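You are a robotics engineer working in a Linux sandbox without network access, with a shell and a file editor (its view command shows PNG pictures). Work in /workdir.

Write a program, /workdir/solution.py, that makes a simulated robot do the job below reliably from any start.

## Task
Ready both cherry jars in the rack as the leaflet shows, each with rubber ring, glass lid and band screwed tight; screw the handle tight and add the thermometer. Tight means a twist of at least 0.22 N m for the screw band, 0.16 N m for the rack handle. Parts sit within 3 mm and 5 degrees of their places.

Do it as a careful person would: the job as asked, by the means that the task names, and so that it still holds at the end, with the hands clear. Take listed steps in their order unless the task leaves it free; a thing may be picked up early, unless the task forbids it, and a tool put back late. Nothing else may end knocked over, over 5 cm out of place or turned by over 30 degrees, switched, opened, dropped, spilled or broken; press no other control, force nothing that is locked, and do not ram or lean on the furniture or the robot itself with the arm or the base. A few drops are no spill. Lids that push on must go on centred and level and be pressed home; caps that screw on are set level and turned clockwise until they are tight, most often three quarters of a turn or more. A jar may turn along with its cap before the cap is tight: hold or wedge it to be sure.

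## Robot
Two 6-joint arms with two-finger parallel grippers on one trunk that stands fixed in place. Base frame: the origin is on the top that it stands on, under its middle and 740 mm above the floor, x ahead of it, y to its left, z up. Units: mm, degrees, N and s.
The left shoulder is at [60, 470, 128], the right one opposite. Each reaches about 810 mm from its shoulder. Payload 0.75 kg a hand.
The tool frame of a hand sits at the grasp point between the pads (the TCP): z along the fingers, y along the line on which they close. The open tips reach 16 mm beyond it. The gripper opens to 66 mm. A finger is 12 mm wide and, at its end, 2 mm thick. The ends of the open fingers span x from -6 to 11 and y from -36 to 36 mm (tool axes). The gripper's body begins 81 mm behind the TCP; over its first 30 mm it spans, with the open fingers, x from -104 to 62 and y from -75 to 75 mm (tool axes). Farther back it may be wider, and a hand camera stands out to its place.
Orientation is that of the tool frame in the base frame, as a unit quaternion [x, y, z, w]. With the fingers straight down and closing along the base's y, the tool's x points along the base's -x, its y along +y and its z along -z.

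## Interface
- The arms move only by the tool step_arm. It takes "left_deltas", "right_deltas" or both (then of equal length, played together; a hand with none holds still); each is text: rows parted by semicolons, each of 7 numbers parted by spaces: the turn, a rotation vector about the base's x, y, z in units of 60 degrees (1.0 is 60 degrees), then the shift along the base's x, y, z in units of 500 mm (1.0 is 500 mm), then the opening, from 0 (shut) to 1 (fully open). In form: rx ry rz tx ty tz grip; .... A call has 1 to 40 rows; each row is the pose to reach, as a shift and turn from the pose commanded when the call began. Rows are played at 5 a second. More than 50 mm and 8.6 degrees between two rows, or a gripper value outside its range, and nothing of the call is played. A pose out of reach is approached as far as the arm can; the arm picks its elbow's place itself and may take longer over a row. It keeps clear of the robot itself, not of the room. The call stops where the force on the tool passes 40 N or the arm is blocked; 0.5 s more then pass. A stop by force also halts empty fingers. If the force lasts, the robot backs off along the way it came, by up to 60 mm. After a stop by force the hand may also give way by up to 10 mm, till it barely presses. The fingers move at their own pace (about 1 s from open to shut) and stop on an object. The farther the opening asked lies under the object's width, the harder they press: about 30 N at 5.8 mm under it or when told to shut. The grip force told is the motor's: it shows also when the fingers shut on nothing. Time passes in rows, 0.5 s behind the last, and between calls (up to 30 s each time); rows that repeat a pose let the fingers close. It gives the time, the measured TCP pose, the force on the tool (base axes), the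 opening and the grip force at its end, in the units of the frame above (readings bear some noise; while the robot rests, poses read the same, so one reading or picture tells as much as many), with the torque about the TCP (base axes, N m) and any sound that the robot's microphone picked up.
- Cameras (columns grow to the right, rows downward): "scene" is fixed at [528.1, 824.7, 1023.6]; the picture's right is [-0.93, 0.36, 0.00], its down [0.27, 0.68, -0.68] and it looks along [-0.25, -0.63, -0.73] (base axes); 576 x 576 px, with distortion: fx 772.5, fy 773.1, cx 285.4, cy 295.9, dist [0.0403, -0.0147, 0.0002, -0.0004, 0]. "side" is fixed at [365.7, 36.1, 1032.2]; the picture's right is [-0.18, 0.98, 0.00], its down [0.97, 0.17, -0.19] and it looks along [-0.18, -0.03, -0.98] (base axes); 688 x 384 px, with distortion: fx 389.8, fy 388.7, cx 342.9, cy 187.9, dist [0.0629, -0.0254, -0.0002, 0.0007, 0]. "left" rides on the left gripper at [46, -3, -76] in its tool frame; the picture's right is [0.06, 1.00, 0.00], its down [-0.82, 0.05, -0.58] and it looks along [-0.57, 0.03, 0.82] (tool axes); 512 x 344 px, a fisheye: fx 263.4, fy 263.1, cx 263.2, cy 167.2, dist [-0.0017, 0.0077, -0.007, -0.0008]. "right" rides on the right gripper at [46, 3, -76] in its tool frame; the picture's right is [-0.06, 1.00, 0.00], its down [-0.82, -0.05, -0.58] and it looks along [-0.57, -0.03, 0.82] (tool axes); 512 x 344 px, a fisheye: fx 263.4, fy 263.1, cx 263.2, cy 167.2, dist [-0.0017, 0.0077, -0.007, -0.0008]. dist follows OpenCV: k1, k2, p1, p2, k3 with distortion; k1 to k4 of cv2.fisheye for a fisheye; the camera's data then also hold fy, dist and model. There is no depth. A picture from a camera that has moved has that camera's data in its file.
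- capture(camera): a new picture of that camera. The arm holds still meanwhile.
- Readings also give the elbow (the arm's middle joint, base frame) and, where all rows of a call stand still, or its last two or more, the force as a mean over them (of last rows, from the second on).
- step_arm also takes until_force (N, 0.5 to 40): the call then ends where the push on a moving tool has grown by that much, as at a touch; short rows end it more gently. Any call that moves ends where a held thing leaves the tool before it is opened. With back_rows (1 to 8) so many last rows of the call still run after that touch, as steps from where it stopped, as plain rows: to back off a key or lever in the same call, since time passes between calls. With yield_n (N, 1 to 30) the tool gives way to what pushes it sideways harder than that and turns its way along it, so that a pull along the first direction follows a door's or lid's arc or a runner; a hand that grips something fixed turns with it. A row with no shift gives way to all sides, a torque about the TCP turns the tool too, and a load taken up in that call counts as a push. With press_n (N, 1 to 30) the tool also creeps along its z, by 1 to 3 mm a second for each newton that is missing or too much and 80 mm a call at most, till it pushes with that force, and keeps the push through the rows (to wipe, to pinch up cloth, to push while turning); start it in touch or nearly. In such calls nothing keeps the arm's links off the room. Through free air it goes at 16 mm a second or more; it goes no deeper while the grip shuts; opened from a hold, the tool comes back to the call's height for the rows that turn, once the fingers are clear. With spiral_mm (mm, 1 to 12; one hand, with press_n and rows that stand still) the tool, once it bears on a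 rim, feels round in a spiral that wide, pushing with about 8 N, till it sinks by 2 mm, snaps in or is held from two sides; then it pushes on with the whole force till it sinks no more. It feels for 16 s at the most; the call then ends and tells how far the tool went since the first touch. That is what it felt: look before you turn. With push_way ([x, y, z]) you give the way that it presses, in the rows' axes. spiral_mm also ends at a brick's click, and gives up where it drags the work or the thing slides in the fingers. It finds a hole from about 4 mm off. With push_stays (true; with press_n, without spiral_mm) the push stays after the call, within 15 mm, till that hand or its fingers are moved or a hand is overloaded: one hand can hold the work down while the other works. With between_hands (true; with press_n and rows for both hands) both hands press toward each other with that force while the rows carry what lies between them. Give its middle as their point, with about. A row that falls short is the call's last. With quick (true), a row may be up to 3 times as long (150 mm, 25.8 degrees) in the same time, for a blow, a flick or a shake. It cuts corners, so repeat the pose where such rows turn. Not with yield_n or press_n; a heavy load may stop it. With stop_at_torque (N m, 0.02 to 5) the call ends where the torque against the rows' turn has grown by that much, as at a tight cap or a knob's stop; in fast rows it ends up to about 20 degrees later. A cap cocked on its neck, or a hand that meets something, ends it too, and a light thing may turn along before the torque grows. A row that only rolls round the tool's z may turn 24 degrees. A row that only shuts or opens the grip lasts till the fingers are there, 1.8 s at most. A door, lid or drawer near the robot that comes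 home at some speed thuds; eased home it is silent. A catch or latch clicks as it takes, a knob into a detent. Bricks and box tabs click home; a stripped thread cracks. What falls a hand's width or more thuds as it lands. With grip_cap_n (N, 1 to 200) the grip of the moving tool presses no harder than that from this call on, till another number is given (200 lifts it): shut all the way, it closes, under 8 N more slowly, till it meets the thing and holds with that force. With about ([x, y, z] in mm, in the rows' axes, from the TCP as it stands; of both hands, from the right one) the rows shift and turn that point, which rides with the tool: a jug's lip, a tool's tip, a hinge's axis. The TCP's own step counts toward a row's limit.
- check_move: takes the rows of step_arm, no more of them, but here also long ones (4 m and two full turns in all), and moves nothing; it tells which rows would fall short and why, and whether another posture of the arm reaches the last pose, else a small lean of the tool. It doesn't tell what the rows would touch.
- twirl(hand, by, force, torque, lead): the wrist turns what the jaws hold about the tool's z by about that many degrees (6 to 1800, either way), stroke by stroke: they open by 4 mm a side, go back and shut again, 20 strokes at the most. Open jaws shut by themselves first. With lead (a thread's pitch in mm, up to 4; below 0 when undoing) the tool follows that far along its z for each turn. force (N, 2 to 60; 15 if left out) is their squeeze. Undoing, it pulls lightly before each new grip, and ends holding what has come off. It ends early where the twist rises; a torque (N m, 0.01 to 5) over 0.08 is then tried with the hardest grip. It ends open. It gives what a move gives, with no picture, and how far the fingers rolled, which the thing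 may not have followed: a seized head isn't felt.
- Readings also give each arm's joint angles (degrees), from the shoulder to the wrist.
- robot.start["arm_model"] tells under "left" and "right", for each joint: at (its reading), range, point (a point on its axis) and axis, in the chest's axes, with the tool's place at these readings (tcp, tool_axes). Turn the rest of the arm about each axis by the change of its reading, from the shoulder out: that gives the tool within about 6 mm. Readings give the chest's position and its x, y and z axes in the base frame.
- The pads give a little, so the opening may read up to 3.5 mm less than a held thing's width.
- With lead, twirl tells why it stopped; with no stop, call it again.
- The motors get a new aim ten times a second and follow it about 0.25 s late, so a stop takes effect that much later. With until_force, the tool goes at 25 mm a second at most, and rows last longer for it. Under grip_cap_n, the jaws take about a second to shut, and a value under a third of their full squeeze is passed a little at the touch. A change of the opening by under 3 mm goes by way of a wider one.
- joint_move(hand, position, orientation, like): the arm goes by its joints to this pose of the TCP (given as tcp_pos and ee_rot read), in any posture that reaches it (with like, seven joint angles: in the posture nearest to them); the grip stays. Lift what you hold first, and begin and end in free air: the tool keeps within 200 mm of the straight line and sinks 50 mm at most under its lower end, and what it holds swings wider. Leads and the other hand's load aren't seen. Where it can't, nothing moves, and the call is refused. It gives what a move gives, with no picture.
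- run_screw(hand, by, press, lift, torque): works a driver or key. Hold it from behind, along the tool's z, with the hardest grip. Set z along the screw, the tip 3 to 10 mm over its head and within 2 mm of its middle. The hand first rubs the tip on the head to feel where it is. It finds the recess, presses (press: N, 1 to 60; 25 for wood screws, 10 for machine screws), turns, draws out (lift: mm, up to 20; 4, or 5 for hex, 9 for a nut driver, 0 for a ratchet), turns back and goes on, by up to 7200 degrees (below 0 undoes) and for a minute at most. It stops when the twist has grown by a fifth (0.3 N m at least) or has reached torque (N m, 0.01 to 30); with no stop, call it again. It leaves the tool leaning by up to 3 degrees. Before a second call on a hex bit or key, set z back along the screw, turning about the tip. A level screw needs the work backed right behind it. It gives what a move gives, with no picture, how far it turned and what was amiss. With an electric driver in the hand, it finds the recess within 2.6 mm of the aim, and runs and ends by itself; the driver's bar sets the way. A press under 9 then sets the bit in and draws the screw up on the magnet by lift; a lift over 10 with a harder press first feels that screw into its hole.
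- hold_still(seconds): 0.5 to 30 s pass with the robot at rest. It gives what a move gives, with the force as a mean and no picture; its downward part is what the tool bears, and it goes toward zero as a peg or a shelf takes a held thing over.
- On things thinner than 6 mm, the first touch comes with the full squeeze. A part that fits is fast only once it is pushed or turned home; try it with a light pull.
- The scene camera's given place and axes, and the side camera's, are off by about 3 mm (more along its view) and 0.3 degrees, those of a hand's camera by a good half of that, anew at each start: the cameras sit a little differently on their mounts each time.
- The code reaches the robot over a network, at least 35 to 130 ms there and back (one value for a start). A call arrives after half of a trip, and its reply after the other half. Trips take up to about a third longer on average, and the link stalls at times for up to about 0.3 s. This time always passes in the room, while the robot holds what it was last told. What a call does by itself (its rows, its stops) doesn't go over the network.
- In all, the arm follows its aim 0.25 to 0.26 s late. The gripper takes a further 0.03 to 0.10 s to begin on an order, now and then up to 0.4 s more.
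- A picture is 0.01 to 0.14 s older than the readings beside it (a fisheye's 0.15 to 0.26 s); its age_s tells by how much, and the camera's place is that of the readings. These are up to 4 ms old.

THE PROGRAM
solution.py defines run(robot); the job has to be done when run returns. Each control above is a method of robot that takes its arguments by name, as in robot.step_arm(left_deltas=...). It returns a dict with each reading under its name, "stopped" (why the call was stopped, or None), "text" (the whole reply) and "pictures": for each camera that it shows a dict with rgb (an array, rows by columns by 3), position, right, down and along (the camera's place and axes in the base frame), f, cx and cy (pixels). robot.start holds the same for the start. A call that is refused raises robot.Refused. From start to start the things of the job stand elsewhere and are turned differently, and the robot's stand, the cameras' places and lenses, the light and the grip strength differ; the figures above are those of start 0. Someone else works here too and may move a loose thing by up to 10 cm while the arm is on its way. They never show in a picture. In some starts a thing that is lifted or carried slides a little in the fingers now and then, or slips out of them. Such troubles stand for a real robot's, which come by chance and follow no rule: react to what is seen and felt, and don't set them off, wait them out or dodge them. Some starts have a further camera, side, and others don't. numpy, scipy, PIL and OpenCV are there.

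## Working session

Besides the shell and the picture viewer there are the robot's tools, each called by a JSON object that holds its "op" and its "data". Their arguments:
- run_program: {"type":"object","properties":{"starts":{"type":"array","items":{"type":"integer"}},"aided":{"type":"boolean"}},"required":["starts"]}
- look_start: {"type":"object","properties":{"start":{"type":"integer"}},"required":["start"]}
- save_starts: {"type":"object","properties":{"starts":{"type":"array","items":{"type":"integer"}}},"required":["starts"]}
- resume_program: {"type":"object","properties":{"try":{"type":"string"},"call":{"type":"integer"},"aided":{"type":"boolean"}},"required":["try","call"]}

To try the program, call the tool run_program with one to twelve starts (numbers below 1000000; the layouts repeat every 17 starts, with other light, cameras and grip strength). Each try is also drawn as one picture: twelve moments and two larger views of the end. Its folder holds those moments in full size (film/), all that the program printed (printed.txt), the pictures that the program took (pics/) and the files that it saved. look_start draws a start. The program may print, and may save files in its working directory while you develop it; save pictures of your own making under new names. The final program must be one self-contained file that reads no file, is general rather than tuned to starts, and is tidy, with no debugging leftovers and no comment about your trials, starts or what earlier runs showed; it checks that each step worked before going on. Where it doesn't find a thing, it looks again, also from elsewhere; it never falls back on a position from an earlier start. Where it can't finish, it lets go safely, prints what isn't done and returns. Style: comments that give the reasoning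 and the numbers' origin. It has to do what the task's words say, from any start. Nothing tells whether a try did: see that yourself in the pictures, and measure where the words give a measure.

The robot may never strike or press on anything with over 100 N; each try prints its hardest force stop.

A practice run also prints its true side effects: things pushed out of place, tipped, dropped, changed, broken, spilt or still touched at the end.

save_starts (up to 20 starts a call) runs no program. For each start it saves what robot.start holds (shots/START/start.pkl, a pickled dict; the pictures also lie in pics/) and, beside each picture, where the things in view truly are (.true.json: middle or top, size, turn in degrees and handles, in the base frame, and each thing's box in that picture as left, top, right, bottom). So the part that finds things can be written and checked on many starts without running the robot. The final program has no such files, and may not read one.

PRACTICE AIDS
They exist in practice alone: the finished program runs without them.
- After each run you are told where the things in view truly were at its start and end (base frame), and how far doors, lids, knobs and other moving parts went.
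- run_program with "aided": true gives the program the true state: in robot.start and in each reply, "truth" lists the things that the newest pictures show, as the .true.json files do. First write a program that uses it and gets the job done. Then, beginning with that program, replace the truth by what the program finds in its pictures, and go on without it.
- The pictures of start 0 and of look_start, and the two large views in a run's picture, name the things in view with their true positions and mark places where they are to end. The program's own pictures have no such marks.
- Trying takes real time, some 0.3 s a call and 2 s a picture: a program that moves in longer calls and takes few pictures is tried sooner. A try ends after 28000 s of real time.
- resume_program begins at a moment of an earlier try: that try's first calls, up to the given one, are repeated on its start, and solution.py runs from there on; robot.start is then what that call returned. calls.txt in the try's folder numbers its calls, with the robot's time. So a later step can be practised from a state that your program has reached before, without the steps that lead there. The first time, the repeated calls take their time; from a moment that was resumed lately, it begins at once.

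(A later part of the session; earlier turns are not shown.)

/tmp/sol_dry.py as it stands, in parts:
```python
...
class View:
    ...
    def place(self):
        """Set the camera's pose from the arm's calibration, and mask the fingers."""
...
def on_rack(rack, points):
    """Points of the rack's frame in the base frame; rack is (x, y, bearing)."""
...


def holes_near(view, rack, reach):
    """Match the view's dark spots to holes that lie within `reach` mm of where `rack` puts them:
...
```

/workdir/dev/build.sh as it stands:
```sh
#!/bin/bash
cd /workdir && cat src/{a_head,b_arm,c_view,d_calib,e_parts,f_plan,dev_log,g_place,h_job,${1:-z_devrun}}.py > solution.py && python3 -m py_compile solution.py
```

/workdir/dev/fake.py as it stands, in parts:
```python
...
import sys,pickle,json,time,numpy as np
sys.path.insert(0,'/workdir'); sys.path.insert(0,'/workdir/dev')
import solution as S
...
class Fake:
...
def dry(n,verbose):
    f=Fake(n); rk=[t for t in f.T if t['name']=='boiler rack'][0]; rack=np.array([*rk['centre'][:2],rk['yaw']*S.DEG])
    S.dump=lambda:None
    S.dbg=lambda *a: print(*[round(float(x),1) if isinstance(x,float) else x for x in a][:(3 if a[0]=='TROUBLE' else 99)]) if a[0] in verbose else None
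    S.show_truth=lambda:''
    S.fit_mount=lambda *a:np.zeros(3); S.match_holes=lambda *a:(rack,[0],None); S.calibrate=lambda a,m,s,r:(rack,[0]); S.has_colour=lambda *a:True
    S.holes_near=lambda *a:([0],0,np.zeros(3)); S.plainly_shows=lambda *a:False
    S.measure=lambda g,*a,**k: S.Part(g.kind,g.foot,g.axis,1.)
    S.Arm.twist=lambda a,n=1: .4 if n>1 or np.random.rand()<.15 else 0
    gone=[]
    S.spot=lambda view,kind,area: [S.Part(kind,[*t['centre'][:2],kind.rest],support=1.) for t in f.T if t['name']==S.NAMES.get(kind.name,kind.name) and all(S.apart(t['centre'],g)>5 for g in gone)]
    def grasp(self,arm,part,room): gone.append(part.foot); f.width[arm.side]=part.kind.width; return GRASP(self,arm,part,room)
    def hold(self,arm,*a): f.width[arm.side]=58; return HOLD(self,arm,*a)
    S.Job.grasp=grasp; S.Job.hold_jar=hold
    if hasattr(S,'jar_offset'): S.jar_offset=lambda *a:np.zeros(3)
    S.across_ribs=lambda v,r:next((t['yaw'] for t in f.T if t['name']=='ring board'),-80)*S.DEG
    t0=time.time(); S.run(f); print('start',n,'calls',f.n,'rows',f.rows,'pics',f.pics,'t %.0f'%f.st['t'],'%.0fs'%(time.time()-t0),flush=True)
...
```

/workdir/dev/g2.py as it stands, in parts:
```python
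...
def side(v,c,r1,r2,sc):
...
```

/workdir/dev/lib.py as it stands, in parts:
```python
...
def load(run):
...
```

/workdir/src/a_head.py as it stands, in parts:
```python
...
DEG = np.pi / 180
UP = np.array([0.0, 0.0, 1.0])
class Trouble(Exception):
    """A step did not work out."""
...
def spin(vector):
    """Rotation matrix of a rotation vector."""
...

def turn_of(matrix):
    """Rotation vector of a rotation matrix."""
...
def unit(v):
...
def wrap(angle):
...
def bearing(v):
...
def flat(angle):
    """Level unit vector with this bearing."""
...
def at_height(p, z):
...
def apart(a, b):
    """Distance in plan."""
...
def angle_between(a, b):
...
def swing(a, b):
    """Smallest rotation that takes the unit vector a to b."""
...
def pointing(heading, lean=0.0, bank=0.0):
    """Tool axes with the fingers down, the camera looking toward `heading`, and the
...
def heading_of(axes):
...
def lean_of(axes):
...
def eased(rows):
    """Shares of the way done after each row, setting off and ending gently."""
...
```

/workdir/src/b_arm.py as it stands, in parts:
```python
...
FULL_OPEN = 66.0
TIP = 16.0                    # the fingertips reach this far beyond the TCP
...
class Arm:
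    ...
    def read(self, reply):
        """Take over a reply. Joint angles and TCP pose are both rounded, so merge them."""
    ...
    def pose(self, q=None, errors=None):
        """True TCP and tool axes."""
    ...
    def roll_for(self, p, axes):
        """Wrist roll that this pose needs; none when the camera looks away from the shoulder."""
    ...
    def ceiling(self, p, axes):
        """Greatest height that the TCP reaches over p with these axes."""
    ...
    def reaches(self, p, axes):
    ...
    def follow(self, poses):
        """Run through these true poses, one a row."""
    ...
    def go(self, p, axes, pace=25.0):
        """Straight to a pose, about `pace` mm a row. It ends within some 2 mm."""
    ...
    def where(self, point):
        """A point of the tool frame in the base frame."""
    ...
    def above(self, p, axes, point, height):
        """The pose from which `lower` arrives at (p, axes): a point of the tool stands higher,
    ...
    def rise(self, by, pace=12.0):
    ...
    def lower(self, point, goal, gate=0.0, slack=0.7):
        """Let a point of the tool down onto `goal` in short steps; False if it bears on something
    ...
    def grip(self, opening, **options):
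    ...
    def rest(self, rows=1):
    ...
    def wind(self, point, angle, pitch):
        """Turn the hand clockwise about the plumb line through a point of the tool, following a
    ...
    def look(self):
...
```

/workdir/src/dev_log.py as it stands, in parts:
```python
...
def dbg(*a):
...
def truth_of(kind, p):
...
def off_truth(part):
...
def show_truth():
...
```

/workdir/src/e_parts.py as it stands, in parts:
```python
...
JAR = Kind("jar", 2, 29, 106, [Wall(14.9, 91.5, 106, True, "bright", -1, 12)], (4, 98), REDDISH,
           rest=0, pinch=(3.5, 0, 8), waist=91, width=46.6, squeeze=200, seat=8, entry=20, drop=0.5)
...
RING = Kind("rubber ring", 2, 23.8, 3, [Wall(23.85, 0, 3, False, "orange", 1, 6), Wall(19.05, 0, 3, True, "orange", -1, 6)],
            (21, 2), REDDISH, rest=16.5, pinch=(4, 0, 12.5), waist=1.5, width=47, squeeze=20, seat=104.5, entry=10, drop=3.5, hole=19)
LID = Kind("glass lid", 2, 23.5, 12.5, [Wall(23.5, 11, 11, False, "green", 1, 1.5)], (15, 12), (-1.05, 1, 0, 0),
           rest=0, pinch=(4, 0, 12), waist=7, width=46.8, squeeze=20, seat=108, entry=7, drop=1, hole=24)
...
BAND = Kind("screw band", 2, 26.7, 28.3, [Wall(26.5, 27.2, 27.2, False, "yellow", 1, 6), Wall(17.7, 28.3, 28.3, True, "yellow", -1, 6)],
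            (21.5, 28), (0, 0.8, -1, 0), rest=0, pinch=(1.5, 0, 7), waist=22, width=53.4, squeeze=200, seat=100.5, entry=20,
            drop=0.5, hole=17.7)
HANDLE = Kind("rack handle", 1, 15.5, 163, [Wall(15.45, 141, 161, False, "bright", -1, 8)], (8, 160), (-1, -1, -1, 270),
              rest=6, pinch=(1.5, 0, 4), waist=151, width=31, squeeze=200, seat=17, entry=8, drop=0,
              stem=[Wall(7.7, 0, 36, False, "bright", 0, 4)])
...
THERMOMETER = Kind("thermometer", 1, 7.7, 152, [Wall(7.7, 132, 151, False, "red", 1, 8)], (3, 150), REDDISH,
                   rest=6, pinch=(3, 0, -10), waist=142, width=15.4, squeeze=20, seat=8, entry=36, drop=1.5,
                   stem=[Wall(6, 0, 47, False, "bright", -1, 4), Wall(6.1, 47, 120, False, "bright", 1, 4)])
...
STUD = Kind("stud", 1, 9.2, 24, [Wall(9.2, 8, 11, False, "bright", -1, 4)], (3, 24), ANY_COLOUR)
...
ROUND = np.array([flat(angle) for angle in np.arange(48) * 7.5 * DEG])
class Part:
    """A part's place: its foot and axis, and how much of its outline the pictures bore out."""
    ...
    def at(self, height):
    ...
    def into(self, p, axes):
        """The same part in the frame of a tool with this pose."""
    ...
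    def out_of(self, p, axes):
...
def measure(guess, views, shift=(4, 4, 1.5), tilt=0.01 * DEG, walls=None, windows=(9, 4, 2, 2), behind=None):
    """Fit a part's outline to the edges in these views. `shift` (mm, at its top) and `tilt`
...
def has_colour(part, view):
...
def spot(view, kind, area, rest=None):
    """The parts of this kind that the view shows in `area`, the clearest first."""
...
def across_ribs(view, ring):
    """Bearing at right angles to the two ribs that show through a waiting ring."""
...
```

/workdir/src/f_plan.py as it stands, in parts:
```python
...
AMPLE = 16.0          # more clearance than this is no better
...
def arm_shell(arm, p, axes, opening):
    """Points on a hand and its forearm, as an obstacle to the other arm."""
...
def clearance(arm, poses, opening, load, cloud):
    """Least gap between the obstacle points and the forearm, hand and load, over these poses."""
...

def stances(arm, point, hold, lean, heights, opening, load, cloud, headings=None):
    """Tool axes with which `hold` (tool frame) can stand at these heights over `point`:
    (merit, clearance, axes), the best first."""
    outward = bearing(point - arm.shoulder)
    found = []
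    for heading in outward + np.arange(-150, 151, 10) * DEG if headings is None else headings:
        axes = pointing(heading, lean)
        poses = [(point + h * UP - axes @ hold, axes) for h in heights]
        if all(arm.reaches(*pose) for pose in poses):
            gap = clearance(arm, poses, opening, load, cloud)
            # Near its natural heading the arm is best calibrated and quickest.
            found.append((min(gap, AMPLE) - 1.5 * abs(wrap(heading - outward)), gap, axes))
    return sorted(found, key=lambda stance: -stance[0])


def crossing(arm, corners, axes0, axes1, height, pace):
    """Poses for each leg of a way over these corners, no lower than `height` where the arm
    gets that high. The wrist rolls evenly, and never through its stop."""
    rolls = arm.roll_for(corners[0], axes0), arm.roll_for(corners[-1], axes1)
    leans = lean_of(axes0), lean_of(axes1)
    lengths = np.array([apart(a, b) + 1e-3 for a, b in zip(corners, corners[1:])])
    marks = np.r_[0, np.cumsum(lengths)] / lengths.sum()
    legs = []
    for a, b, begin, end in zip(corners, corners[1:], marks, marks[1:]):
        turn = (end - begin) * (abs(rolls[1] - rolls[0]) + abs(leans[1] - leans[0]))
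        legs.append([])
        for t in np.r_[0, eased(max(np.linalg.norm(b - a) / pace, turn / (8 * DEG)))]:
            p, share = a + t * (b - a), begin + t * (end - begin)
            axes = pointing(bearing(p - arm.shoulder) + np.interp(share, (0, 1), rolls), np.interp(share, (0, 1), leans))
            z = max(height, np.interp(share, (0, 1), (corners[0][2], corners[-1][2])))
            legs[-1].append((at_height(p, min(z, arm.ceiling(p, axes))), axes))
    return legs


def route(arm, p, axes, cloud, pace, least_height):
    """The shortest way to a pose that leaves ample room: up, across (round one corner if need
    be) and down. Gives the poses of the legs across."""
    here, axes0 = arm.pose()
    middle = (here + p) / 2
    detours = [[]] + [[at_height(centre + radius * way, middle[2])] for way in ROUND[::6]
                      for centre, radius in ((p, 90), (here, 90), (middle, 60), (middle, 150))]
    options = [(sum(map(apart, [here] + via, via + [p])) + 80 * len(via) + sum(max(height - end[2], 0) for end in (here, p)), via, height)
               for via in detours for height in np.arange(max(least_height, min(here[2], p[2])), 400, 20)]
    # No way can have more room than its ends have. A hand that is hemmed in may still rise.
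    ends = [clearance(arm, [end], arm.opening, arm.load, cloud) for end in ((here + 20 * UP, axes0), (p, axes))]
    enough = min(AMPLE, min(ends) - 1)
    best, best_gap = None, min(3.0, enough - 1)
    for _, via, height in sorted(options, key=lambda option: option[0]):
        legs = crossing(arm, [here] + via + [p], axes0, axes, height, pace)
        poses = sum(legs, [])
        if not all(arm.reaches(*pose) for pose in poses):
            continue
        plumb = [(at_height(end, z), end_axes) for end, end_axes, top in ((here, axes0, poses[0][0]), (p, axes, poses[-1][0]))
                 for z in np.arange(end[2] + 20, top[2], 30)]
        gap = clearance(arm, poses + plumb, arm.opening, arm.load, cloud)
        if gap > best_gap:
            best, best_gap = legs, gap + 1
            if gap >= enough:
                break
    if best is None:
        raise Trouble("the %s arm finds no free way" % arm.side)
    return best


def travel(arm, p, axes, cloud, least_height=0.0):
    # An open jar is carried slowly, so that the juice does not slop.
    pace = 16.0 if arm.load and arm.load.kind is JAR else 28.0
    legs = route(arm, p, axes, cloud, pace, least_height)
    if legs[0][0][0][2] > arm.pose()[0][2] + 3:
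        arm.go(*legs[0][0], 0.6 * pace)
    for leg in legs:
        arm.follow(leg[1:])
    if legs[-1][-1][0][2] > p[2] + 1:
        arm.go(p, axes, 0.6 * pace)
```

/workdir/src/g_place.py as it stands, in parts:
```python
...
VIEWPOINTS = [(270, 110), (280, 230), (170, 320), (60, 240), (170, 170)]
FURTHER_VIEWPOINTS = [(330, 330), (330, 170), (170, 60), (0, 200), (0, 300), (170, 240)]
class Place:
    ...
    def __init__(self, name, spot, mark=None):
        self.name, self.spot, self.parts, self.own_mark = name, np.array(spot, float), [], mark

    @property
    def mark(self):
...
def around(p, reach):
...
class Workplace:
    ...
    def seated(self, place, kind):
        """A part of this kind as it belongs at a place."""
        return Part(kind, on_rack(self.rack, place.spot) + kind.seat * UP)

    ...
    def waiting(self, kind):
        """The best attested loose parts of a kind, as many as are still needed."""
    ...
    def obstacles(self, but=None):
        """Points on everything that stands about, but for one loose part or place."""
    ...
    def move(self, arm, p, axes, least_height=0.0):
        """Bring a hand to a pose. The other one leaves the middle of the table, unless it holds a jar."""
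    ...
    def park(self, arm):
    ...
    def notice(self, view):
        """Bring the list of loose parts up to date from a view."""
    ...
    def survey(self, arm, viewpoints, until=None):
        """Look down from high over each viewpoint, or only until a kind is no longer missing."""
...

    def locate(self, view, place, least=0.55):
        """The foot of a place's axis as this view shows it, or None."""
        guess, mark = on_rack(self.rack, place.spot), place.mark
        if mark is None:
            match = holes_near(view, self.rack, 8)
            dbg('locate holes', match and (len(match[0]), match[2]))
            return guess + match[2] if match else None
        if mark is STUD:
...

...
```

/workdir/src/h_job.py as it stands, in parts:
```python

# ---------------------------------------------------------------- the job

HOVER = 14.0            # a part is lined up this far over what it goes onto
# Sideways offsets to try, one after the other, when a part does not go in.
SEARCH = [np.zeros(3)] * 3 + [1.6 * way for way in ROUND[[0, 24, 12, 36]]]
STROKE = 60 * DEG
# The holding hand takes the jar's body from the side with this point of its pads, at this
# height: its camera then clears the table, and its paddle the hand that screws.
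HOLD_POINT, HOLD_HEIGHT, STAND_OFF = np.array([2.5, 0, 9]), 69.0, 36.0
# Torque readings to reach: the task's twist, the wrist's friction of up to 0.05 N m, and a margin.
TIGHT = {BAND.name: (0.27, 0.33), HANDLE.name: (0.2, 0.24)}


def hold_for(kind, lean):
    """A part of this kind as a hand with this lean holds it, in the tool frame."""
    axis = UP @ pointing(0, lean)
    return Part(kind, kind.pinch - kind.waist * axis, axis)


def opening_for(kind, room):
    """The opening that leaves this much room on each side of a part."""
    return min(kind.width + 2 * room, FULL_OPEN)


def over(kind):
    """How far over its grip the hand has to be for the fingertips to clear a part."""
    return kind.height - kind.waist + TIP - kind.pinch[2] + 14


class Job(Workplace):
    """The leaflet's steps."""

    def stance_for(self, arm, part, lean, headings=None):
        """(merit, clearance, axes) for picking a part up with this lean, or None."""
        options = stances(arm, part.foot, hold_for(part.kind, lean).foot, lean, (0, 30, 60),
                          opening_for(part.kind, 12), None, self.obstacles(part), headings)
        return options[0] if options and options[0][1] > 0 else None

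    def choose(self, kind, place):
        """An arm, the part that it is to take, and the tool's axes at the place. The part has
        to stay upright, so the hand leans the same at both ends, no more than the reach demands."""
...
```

View /workdir/v/a.png

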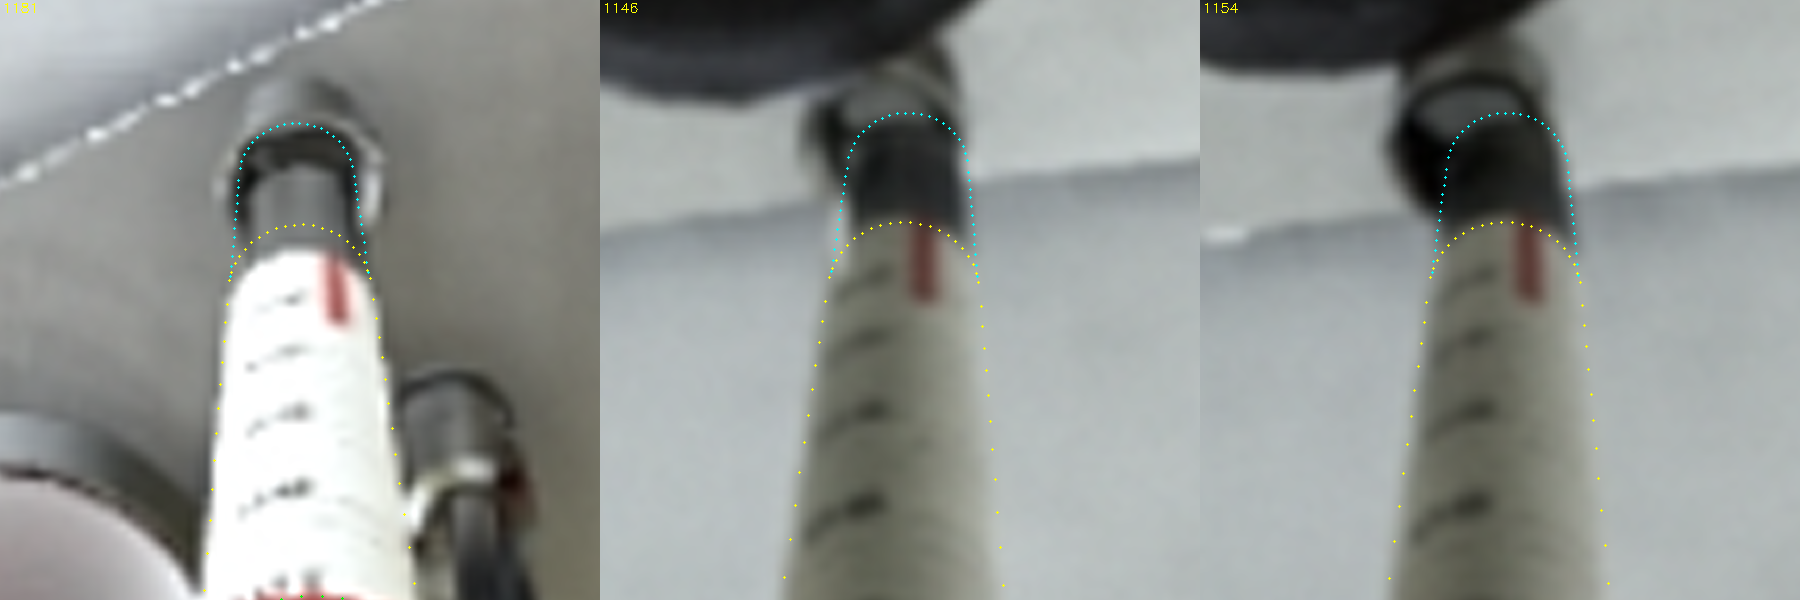

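```bash
cd /workdir && cat > dev/ed.py <<'EOF'
def sub(path, old, new):
    path='/workdir/src/'+path; s = open(path).read()
    assert s.count(old) == 1, (path, old, s.count(old))
    open(path, 'w').write(s.replace(old, new))
def between(path, a, b, new):
    path='/workdir/src/'+path; s = open(path).read(); i = s.index(a); j = s.index(b, i) if b else len(s)
    open(path, 'w').write(s[:i] + new + s[j:])
EOF
python3 - <<'EOF'
import sys; sys.path.insert(0,'/workdir/dev')
from ed import *
between('f_plan.py', 'def stances(', 'def route(', '''def stances(arm, point, hold, lean, heights, opening, load, cloud, headings=None):
    """Tool axes with which `hold` (tool frame) can come down through these heights onto `point`:
    (merit, clearance, axes), the best first."""
    outward = bearing(point - arm.shoulder)
    found = []
    for heading in outward + np.arange(-150, 151, 10) * DEG if headings is None else headings:
        axes = pointing(heading, lean)
        poses = [arm.above(point - axes @ hold, axes, hold, height) for height in heights]
        if all(arm.reaches(*pose) for pose in poses):
            gap = clearance(arm, poses, opening, load, cloud)
            # Near its natural heading the arm is best calibrated and quickest.
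            found.append((min(gap, AMPLE) - 1.5 * abs(wrap(heading - outward)), gap, axes))
    return sorted(found, key=lambda stance: -stance[0])


def crossing(arm, corners, axes0, axes1, height, pace):
    """Poses for each leg of a way over these corners, no lower than `height` where the arm
    gets that high. The wrist rolls evenly, and never through its stop."""
    first, last = (np.array([arm.roll_for(p, axes), lean_of(axes), np.arcsin(axes[2, 1])])
                   for p, axes in ((corners[0], axes0), (corners[-1], axes1)))
    lengths = np.array([apart(a, b) + 1e-3 for a, b in zip(corners, corners[1:])])
    marks = np.r_[0, np.cumsum(lengths)] / lengths.sum()
    legs = []
    for a, b, begin, end in zip(corners, corners[1:], marks, marks[1:]):
        turn = (end - begin) * abs(last - first).sum()
        legs.append([])
        for t in np.r_[0, eased(max(np.linalg.norm(b - a) / pace, turn / (8 * DEG)))]:
            p, share = a + t * (b - a), begin + t * (end - begin)
            roll, lean, bank = first + share * (last - first)
            axes = pointing(bearing(p - arm.shoulder) + roll, lean, bank)
            z = max(height, np.interp(share, (0, 1), (corners[0][2], corners[-1][2])))
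            legs[-1].append((at_height(p, min(z, arm.ceiling(p, axes))), axes))
    return legs


''')
sub('f_plan.py', '''        if not all(arm.reaches(*pose) for pose in poses):
            continue
''', '''        # The hand may start a little beyond what is planned as its reach.
        if not all(arm.reaches(*pose) for pose in poses if apart(pose[0], here) > 25):
            continue
''')
sub('f_plan.py', '''    legs = route(arm, p, axes, cloud, pace, least_height)
''', '''    here, axes0 = arm.pose()
    if apart(here, p) < 12 and np.linalg.norm(turn_of(axes @ axes0.T)) < 15 * DEG:
        return arm.go(p, axes, 6.0)
    legs = route(arm, p, axes, cloud, pace, least_height)
''')
sub('f_plan.py', "if legs[0][0][0][2] > arm.pose()[0][2] + 3:", "if legs[0][0][0][2] > here[2] + 3:")
sub('f_plan.py', "if legs[-1][-1][0][2] > p[2] + 1:", "if abs(legs[-1][-1][0][2] - p[2]) > 1:")

# ---- workplace
sub('g_place.py', '''        self.name, self.spot, self.parts, self.own_mark = name, np.array(spot, float), [], mark
''', '''        self.name, self.spot, self.parts, self.own_mark = name, np.array(spot, float), [], mark
        self.sunk = 0.0     # how far the top part has been screwed down
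''')
between('g_place.py', '    def locate(', None, '''    def locate(self, view, place, behind=None):
        """The foot of a place's axis as this view shows it, or None. `behind` a held part,
        only a look close to where the place should be can be trusted."""
        guess, mark = on_rack(self.rack, place.spot), place.mark
        if mark is None:
            match = holes_near(view, self.rack, 8)
            dbg('locate holes', match and (len(match[0]), match[2]))
            return guess + match[2] if match else None
        if mark is STUD:
            # Little shows of the stud, so let the tube beside it tell where to look.
            tube = self.locate(view, self.tube, behind)
            if tube is None:
                return None
            guess += tube - on_rack(self.rack, self.tube.spot)
            part = measure(Part(STUD, guess), [view], shift=(1, 1, 0.05), windows=(3, 2, 2), behind=behind)
            dbg('locate stud', part.foot - guess, part.support)
            return part.foot if part.support > 0.4 else guess
        # The arm knows its height over the rack to half a millimetre.
        height = mark.seat - place.sunk
        part = measure(Part(mark, guess + height * UP), [view], shift=(4, 4, 1 if place.sunk else 0.4),
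                       windows=(4, 2, 2) if behind else (9, 4, 2, 2), behind=behind)
        dbg('locate', mark.name, part.foot - guess - height * UP, part.support, off_truth(part))
        if part.support < 0.55 and not behind:
            part = next(iter(spot(view, mark, around(guess, 25), height)), part)
            dbg('   again', part.foot - guess - height * UP, part.support)
        return part.foot - height * UP if part.support >= 0.55 and (behind or has_colour(part, view)) else None

    def adopt(self, place, found):
        """Take the rack to stand where a hand has just seen one of its places."""
        if found is not None:
            self.rack = self.rack + at_height(found - on_rack(self.rack, place.spot), 0)
        return found is not None

    def sight(self, arm, place, p, axes):
        """Look at a place from this pose, and from higher ones if need be."""
        for higher in (0, 20, 40):
            self.move(arm, *arm.above(p, axes, np.zeros(3), higher))
            if self.adopt(place, self.locate(arm.look(), place)):
                return
        raise Trouble("the %s is not where it was" % place.name)
''')
sub('g_place.py', "return Part(kind, on_rack(self.rack, place.spot) + kind.seat * UP)", "return Part(kind, on_rack(self.rack, place.spot) + (kind.seat - place.sunk * (kind is place.mark)) * UP)")

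open('/workdir/src/h_job.py','w').write('''

# ---------------------------------------------------------------- the job

HOVER = 11.0            # a part is lined up this far over what it goes onto
# Sideways offsets to try, one after the other, when a part does not go in.
SEARCH = [np.zeros(3)] * 2 + list(1.1 * ROUND[[0, 24, 12, 36]]) + list(2 * ROUND[[6, 30, 18, 42, 0, 24, 12, 36]])
# The holding hand takes the jar's body from the side with this point of its pads, at this
# height: its camera then clears the table, and its paddle the hand that screws.
HOLD_POINT, HOLD_HEIGHT, STAND_OFF = np.array([2.5, 0, 9]), 69.0, 36.0
# A thread's pitch and length (mm), and the torque readings at which it is tight enough and at
# which to stop: the task's twist, the wrist's friction of up to 0.05 N m, and a margin.
Thread = namedtuple("Thread", "pitch length enough aim")
THREADS = {BAND.name: Thread(4.2, 6.5, 0.27, 0.33), HANDLE.name: Thread(1.25, 6, 0.2, 0.24)}


def hold_for(kind, lean):
    """A part of this kind as a hand with this lean holds it, in the tool frame."""
    axis = UP @ pointing(0, lean)
    return Part(kind, kind.pinch - kind.waist * axis, axis)


def opening_for(kind, room):
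    """The opening that leaves this much room on each side of a part."""
    return min(kind.width + 2 * room, FULL_OPEN)


def over(kind):
    """How far over its grip the hand has to be for the fingertips to clear a part."""
    return kind.height - kind.waist + TIP - kind.pinch[2] + 12


def pose_over(arm, part, axes, height):
    """The pose from which the fingers come down round a part, to grip it with these axes."""
    pinch = np.array(part.kind.pinch)
    return arm.above(part.at(part.kind.waist) - axes @ pinch, axes, pinch, height)


class Job(Workplace):
    """The leaflet's steps."""

    def stance_for(self, arm, part, lean, headings=None):
        """(merit, clearance, axes) for picking a part up with this lean, or None."""
        options = stances(arm, part.at(part.kind.waist), np.array(part.kind.pinch), lean, (0, 30, 60),
                          opening_for(part.kind, 12), None, self.obstacles(part), headings)
        return options[0] if options and options[0][1] > 0 else None

    def choose(self, kind, place):
        """An arm, the part that it is to take, and the tool's axes at the place. The part has
        to stay upright, so the hand leans the same at both ends, no more than the reach demands."""
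        seat, cloud = self.seated(place, kind).foot, self.obstacles(place)
        pairs = sorted(((arm, part) for arm in self.arms for part in self.waiting(kind)),
                       key=lambda pair: apart(pair[0].shoulder, pair[1].foot) - 200 * pair[1].support)
        for lean in np.arange(0, 41, 2) * DEG:
            for arm, part in pairs:
                options = stances(arm, seat, hold_for(kind, lean).foot, lean, (-6, kind.entry + HOVER),
                                  opening_for(kind, 6), None, cloud)
                if options and options[0][1] > 2 and self.stance_for(arm, part, lean):
                    return arm, part, options[0][2]
        raise Trouble("no %s is within reach" % kind.name)

    def pick(self, arm, part, lean):
        """Look closely at a loose part and take it."""
        kind, before = part.kind, part.foot
        _, gap, axes = self.stance_for(arm, part, lean)
        dbg('pick', kind.name, part.foot, 'gap %.0f heading %.0f' % (gap, heading_of(axes) / DEG))
        p = part.at(kind.waist) - axes @ kind.pinch + (over(kind) + 60) * UP
        self.move(arm, at_height(p, min(p[2], arm.ceiling(p, axes))), axes)
        view = arm.look()
        self.notice(view)
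        headings = None
        if kind is RING:    # the fingers have to come down beside the board's ribs
            headings = across_ribs(view, part) + np.add.outer([-90, 90], np.arange(-30, 31, 10)).ravel() * DEG
        stance = self.stance_for(arm, part, lean, headings) or self.stance_for(arm, part, lean)
        if part not in self.waiting(kind) or apart(part.foot, before) > 20 or not stance:
            raise Trouble("the %s has been moved" % kind.name)
        self.move(arm, *pose_over(arm, part, stance[2], over(kind)))
        view = arm.look()
        found = measure(part, [view], shift=(5, 5, 2.5))
        dbg('close', found.foot, found.foot - part.foot, found.support, off_truth(found))
        if found.support < 0.5 or not has_colour(found, view):
            self.loose.remove(part)
            self.notice(view)
            raise Trouble("the %s has been moved" % kind.name)
        self.grasp(arm, found, stance[2], 12)
        self.loose.remove(part)
        arm.origin = found, arm.pose()[1]
        self.lift(arm, found)

    def grasp(self, arm, part, axes, room):
        """Come down round a part and grip it."""
        kind = part.kind
        pinch, waist = np.array(kind.pinch), part.at(kind.waist)
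        arm.asked_opening = opening_for(kind, room)
        height = (arm.where(pinch) - waist)[2]
        if apart(arm.where(pinch), waist) > 4:      # steering that far would tip the hand
            arm.go(*pose_over(arm, part, axes, height - 2), 4.0)
        arm.lower(pinch, waist)
        if arm.where(pinch)[2] > waist[2] + 2.5:
            raise Trouble("the fingers do not get down round the %s" % kind.name)
        arm.grip(0, grip_cap_n=kind.squeeze)
        arm.rest(2)
        dbg('gripped', arm.opening, arm.where(pinch) - waist, 'turn', turn_of(arm.pose()[1] @ axes.T) / DEG)
        if abs(arm.opening - kind.width) > 4:
            raise Trouble("the fingers missed the %s" % kind.name)

    def lift(self, arm, part):
        """Lift a gripped part clear. The pads have centred it and set it square to them."""
        kind, part = part.kind, part.into(*arm.pose())
        axis = unit(part.axis * [1, 0, 1])
        arm.load = Part(kind, part.at(kind.waist) * [1, 0, 1] - kind.waist * axis, axis)
        arm.rise(45 if kind.stem else 25, 8.0)

    def check_load(self, arm, view):
        """Measure how the part sits in the fingers now. It may have slid or swung between the pads."""
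        kind, best = arm.load.kind, None
        if abs(arm.opening - kind.width) > 5:
            raise Trouble("the %s slipped out of the fingers" % kind.name)
        for slide, pivot in [(0, 0), (4, 0), (-4, 0), (0, 3), (0, -3), (0, 7), (0, -7), (8, 0), (0, 14), (0, -14)]:
            axis = spin([0, pivot * DEG, 0]) @ arm.load.axis
            guess = Part(kind, arm.load.at(kind.waist - slide) - kind.waist * axis, axis).out_of(view.tcp, view.tool)
            part = measure(guess, [view], shift=(2, 2, 2), tilt=(3 if kind is RING else 1.5 if kind.stem else 0.5) * DEG,
                           walls=kind.walls + kind.stem)
            if best is None or part.support > best.support + 0.08:
                best = part
            if best.support > 0.7:
                break
        new = best.into(view.tcp, view.tool)
        dbg('in hand', new.foot, new.foot - arm.load.foot, 'top', new.top - arm.load.top, 'tilt', best.tilt / DEG, best.support, off_truth(best))
        if best.support < 0.3:
            raise Trouble("the %s sits badly in the fingers" % kind.name)
        arm.load = new
        return best

    def insert(self, arm, place, axes):
        """Set the held part onto its seat."""
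        kind, planned = arm.load.kind, axes

        def aim():
            goal = self.seated(place, kind).foot + kind.drop * UP + offset
            return goal, arm.above(goal - axes @ arm.load.foot, axes, arm.load.foot, kind.entry + HOVER - kind.drop)

        for offset in SEARCH:
            self.move(arm, *aim()[1])
            view = arm.look()
            part = self.check_load(arm, view)
            # Part and place in one picture: the arm's errors drop out. A long part hides its place.
            if kind.height < 50:
                self.adopt(place, self.locate(view, place, part))
            axes = swing(axes @ arm.load.axis, UP) @ axes
            goal, hover = aim()
            if angle_between(axes[:, 2], planned[:, 2]) > 9 * DEG:
                raise Trouble("the %s has swung in the fingers" % kind.name)
            if angle_between(hover[1][:, 2], view.tool[:, 2]) > 2 * DEG or apart(part.foot, goal) > 4:
                arm.go(*hover, 4.0)
            arm.lower(arm.load.foot, goal, kind.entry - kind.drop, 0.45)
            dbg('inserted', kind.name, arm.where(arm.load.foot) - goal, truth_of(kind, goal))
            if arm.where(arm.load.foot)[2] < goal[2] + 4:
                part = self.check_load(arm, arm.look())
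                # A part that has caught on one side has swung instead of going in.
                highest = part.foot[2] + kind.radius * np.sin(part.tilt) - kind.drop - goal[2] + kind.drop
                dbg('highest', highest, part.foot - goal)
                if highest < min(kind.entry - kind.drop - 1.5, 6) and apart(part.foot, goal) < 5:
                    return
        raise Trouble("the %s does not go into its place" % kind.name)

    def let_go(self, arm, kind):
        arm.load = None
        arm.grip(opening_for(kind, 6))
        arm.rise(over(kind) + 2, 6.0)
        arm.grip(FULL_OPEN)

    def put_back(self, arm):
        """Return the held part to where it was taken."""
        (origin, axes), kind = arm.origin, arm.load.kind
        gate = 35 if kind.stem else 0     # the holes of the block are that deep
        for offset in SEARCH:
            foot = arm.load.foot
            # A short part that has swung lands on its edge and falls flat.
            goal = origin.foot + offset + (1 + kind.radius * np.sin(angle_between(axes @ arm.load.axis, UP))) * UP
            self.move(arm, *arm.above(goal - axes @ foot, axes, foot, gate + 16))
            if kind.stem:
                self.check_load(arm, arm.look())
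            arm.lower(arm.load.foot, goal, gate)
            if not kind.stem or arm.where(arm.load.foot)[2] < goal[2] + 15:
                break
        self.let_go(arm, kind)
        self.loose.append(Part(kind, origin.foot, support=2.0))

    def sits_well(self, view, place, kind):
        """Whether a part that has just been let go is level and on its seat."""
        guess = self.seated(place, kind)
        part = measure(guess, [view], shift=(2, 2, 1), tilt=2 * DEG, walls=kind.walls[:1] if kind is RING else None)
        dbg('SITS', kind.name, part.foot - guess.foot, 'tilt', part.tilt / DEG, part.support, has_colour(part, view), off_truth(part))
        return True

    def recover(self, arm):
        """After a mishap, get clear, and empty the hand."""
        arm.rest(5)
        if arm.load and abs(arm.opening - arm.load.kind.width) > 5:
            arm.load = None
        if not arm.load:
            arm.grip(FULL_OPEN)
        arm.rise(40, 8.0)
        if arm.load:
            self.put_back(arm)

    def fit(self, kind, place):
        """Bring a part of this kind to a place."""
        arm = None
        for _ in range(6):
            try:
                for viewpoints in (VIEWPOINTS, FURTHER_VIEWPOINTS):
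                    for looker in sorted(self.arms, key=lambda looker: looker is not arm):
                        self.survey(looker, viewpoints, kind)
                arm, part, axes = self.choose(kind, place)
                dbg('=====', kind.name, place.name, arm.side, heading_of(axes) / DEG, lean_of(axes) / DEG)
                foot = hold_for(kind, lean_of(axes)).foot
                self.sight(arm, place, *arm.above(self.seated(place, kind).foot - axes @ foot, axes, foot, kind.entry + HOVER))
                self.pick(arm, part, lean_of(axes))
                self.insert(arm, place, axes)
                if kind is HANDLE:      # it would not stand before its thread has caught
                    for _ in range(3):
                        arm.wind(arm.load.foot, 12 * DEG, 0)
                self.let_go(arm, kind)
                if self.sits_well(arm.look(), place, kind):
                    place.parts.append(kind)
                    return
            except Trouble as trouble:
                dbg('TROUBLE', trouble, show_truth())
                if arm:
                    self.recover(arm)
        raise Trouble("the %s could not be fitted" % kind.name)

    def stroke_for(self, arm, part, cloud):
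        """The clockwise stroke on a part that leaves the most room, and among those the longest:
        (merit, clearance, the tool's axes every 10 degrees of it). The hand leans only if it must."""
        kind = part.kind
        for lean in np.arange(0, 31, 3) * DEG:
            way = [pointing(bearing(part.foot - arm.shoulder) + turn * DEG, lean) for turn in range(140, -141, -10)]
            poses = [[pose_over(arm, part, axes, height) for height in (-6, 12)] for axes in way]
            gaps = [min(clearance(arm, pair, opening_for(kind, 6), None, cloud), 12) if all(arm.reaches(*pose) for pose in pair) else -99
                    for pair in poses]
            merit, first, last = max((min(gaps[a:b]) + 0.15 * (b - a), a, b) for a in range(len(way)) for b in range(a + 7, len(way) + 1))
            if merit > -50:
                break
        return merit - 0.5 * lean / DEG, min(gaps[first:last]), way[first:last]

    def plan_hold(self, cup):
        """The arm that holds the jar and its axes, the arm that screws and its stroke."""
        band, cloud, plans = self.seated(cup, BAND), np.vstack([self.obstacles(cup)] + self.boards), []
        for holder, screwer in (self.arms, self.arms[::-1]):
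            holds = []
            for lean in (84 * DEG, 78 * DEG):
                for heading in np.arange(0, 360, 6) * DEG:
                    axes = pointing(heading, lean)
                    p = at_height(band.foot, HOLD_HEIGHT) - axes @ HOLD_POINT
                    back = p - STAND_OFF * flat(heading)
                    way = [(p, axes), (back, axes), (back + 50 * UP, axes), (back + 100 * UP, axes)]
                    if all(holder.reaches(*pose) for pose in way):
                        holds.append((clearance(holder, way, FULL_OPEN, None, cloud), p, axes))
            for gap, p, axes in sorted(holds, key=lambda hold: -min(hold[0], 25) - 60 * lean_of(hold[2]))[:12]:
                merit, room, stroke = self.stroke_for(screwer, band, np.vstack([cloud, arm_shell(holder, p, axes, 58)]))
                if min(gap, room) > 2:
                    plans.append((merit + min(gap - room, 0) + 0.1 * min(gap, 25), holder, axes, screwer, stroke))
        if not plans:
            raise Trouble("no hand gets at the jar in the %s to hold it" % cup.name)
        merit, holder, axes, screwer, stroke = max(plans, key=lambda plan: plan[0])
        dbg('===== hold', holder.side, 'merit %.0f heading %.0f lean %.0f roll %.0f' % (merit, heading_of(axes) / DEG, lean_of(axes) / DEG, holder.roll_for(band.foot, axes) / DEG),
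            screwer.side, 'roll %.0f lean %.0f stroke %d' % (screwer.roll_for(band.foot, stroke[0]) / DEG, lean_of(stroke[0]) / DEG, 10 * len(stroke) - 10))
        return holder, axes, screwer, stroke

    def hold_jar(self, arm, cup, axes):
        """Take the jar's body from the side."""
        p = on_rack(self.rack, cup.spot) + HOLD_HEIGHT * UP - axes @ HOLD_POINT
        back = STAND_OFF * flat(heading_of(axes))
        self.move(arm, p - back + 10 * UP, axes, 170)
        arm.go(p - back, axes, 5.0)
        arm.holding = True
        arm.go(p - back / 2, axes, 5.0)
        arm.go(p, axes, 5.0)
        arm.grip(0, grip_cap_n=200)
        arm.rest(2)
        dbg('holds', arm.opening, arm.pose()[0] - p, arm.force)
        if abs(arm.opening - 2 * JAR.radius) > 4:
            raise Trouble("the fingers missed the jar")

    def release_jar(self, arm):
        arm.grip(FULL_OPEN)
        p, axes = arm.pose()
        arm.go(p - (STAND_OFF + 4) * flat(heading_of(axes)), axes, 5.0)
        arm.holding = False

    def screw(self, arm, place, stroke):
        """Turn the top part of a place clockwise, stroke by stroke, until it is tight."""
        kind = place.parts[-1]
        thread, pinch, span = THREADS[kind.name], np.array(kind.pinch), (len(stroke) - 1) * 10 * DEG
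        self.sight(arm, place, *pose_over(arm, self.seated(place, kind), stroke[0], over(kind)))
        twists = []
        for _ in range(int(1.6 * 2 * np.pi * thread.length / thread.pitch / span) + 3):
            self.grasp(arm, self.seated(place, kind), stroke[0], 6)
            turned, twist = 0.0, 0.0
            while turned < span - 1 * DEG and twist < thread.aim:
                # The twist rises by 0.03 N m a degree at the end, so the steps get short.
                step = min(span - turned, (12 if twist < 0.13 else 4) * DEG)
                arm.wind(pinch, step, thread.pitch)
                turned, twist = turned + step, arm.twist()
                if twist > thread.enough - 0.06:
                    twist = arm.twist(4)
                dbg('  wind %.0f twist %.2f' % (turned / DEG, twist), arm.force, arm.opening, arm.where(pinch) - self.seated(place, kind).at(kind.waist))
            twists.append(twist)
            place.sunk = min(place.sunk + thread.pitch * turned / (2 * np.pi), thread.length)
            # Where the pads slip before the aim is reached, two strokes that were enough will do.
            if twist >= thread.aim or len(twists) > 1 and min(twists[-2:]) >= thread.enough:
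                self.let_go(arm, kind)
                dbg('TIGHT', np.array(twists), place.sunk, self.adopt(place, self.locate(arm.look(), place)), show_truth())
                return
            arm.grip(opening_for(kind, 6))
            part = self.seated(place, kind)
            arm.follow([pose_over(arm, part, axes, min(4 + 4 * k, 14)) for k, axes in enumerate(stroke[::-1])])
            arm.go(*pose_over(arm, part, stroke[0], 8), 4.0)
            self.adopt(place, self.locate(arm.look(), place))
            dbg('stroke', show_truth())
        self.let_go(arm, kind)
        raise Trouble("the %s does not get tight" % kind.name)

    def tighten_band(self, cup):
        holder, axes, screwer, stroke = self.plan_hold(cup)
        self.hold_jar(holder, cup, axes)
        try:
            self.screw(screwer, cup, stroke)
        finally:
            self.park(screwer)
            self.release_jar(holder)

    def tighten_handle(self):
        handle = self.seated(self.stud, HANDLE)
        arm = min(self.arms, key=lambda arm: apart(arm.shoulder, handle.foot))
        _, gap, stroke = self.stroke_for(arm, handle, self.obstacles(self.stud))
        dbg('===== handle', arm.side, gap, lean_of(stroke[0]) / DEG, len(stroke))
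        self.screw(arm, self.stud, stroke)

    def steps(self):
        """The leaflet's steps in their order: (what is to be done, how)."""
        yield "finding the rack and the parts", self.get_bearings, ()
        for kind in (JAR, RING, LID, BAND):
            # The far cup first, so that nothing has to pass over the near one's stack.
            source = np.mean([part.foot for part in self.waiting(kind)] or [np.zeros(3)], axis=0)
            for cup in sorted(self.cups, key=lambda cup: -apart(on_rack(self.rack, cup.spot), source)):
                yield "the %s at the %s" % (kind.name, cup.name), self.fit, (kind, cup)
        for cup in self.cups:
            yield "tightening the band at the %s" % cup.name, self.tighten_band, (cup,)
        yield "the handle", self.fit, (HANDLE, self.stud)
        yield "tightening the handle", self.tighten_handle, ()
        yield "the thermometer", self.fit, (THERMOMETER, self.tube)
''')
sub('h_job.py', "highest = part.foot[2] + kind.radius * np.sin(part.tilt) - kind.drop - goal[2] + kind.drop", "highest = part.foot[2] + kind.radius * np.sin(part.tilt) - goal[2]")
EOF
sed -i 's/def grasp(self,arm,part,room): gone.append(part.foot); f.width\[arm.side\]=part.kind.width; return GRASP(self,arm,part,room)/def grasp(self,arm,part,*a): gone.append(part.foot); f.width[arm.side]=part.kind.width; return GRASP(self,arm,part,*a)/; s/S.Arm.twist=lambda a,n=1: .4 if n>1 or np.random.rand()<.15 else 0/S.Arm.twist=lambda a,n=1: .4 if n>1 or np.random.rand()<.05 else 0/' dev/fake.py
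dev/build.sh && (OMP_NUM_THREADS=1 python3 dev/fake.py '=====,===== hold,===== handle,TROUBLE' 2 13 > /tmp/a.txt 2>&1 & OMP_NUM_THREADS=1 python3 dev/fake.py '=====,===== hold,===== handle,TROUBLE' 7 15 > /tmp/b.txt 2>&1; wait; cat /tmp/a.txt /tmp/b.txt)
```

```text
===== jar first cup right 76.4 0.0
===== jar second cup right 71.8 0.0
===== rubber ring first cup right 76.4 0.0
===== rubber ring second cup right 71.8 0.0
===== glass lid second cup left -77.1 6.0
===== glass lid first cup left -73.5 0.0
===== screw band second cup left -77.1 6.0
===== screw band first cup left -73.5 0.0
===== hold left merit 16 heading -132 lean 84 roll -58 right roll 20 lean 0 stroke 100
===== hold left merit 15 heading -156 lean 84 roll -79 right roll 0 lean 0 stroke 100
===== rack handle stud left -75.5 0.0
===== handle right 12 0.0 29
===== thermometer tube left -170.8 22.0
start 2 calls 685 rows 3246 pics 102 t 1094 27s
===== jar first cup left -63.0 0.0
===== jar second cup right 78.2 0.0
===== rubber ring first cup right 76.7 28.0
===== rubber ring second cup right 78.2 0.0
===== glass lid second cup left -75.6 0.0
===== glass lid first cup left -63.0 0.0
===== screw band second cup left -75.6 0.0
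===== screw band first cup left -63.0 4.0
===== hold right merit 15 heading -222 lean 84 roll 61 left roll 70 lean 0 stroke 100
===== hold right merit 15 heading -216 lean 84 roll 66 left roll 90 lean 0 stroke 100
FAILED tightening the band at the second cup the screw band does not get tight
===== rack handle stud left -70.1 0.0
===== handle left 12 0.0 29
===== thermometer tube left -15.4 0.0
start 13 calls 751 rows 3462 pics 101 t 1181 40s
===== jar first cup right 78.1 0.0
===== jar second cup right 75.8 0.0
===== rubber ring first cup right 78.1 0.0
===== rubber ring second cup right 75.8 0.0
===== glass lid second cup right 75.8 6.0
===== glass lid first cup left -78.1 0.0
===== screw band second cup right 75.8 4.0
===== screw band first cup left -78.1 0.0
===== hold left merit 16 heading -132 lean 84 roll -54 right roll 20 lean 0 stroke 100
===== hold right merit 4 heading -216 lean 84 roll 68 left roll 30 lean 18 stroke 60
===== rack handle stud left -80.3 4.0
===== handle right 12 0.0 29
===== thermometer tube left -26.0 6.0
start 7 calls 581 rows 2938 pics 96 t 965 38s
===== jar first cup right 72.6 0.0
===== jar second cup right 76.7 0.0
===== rubber ring first cup right 72.6 0.0
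===== rubber ring second cup right 76.7 0.0
===== glass lid second cup left -81.4 8.0
===== glass lid first cup left -71.8 0.0
===== screw band second cup left -81.4 8.0
===== screw band first cup left -71.8 0.0
===== hold left merit 16 heading -168 lean 84 roll -96 right roll -10 lean 0 stroke 100
===== hold right merit 3 heading -240 lean 78 roll 43 left roll 30 lean 9 stroke 60
===== rack handle stud left -77.0 0.0
===== handle right 12 0.0 29
===== thermometer tube left -53.7 4.0
start 15 calls 724 rows 3428 pics 107 t 1156 42s
```

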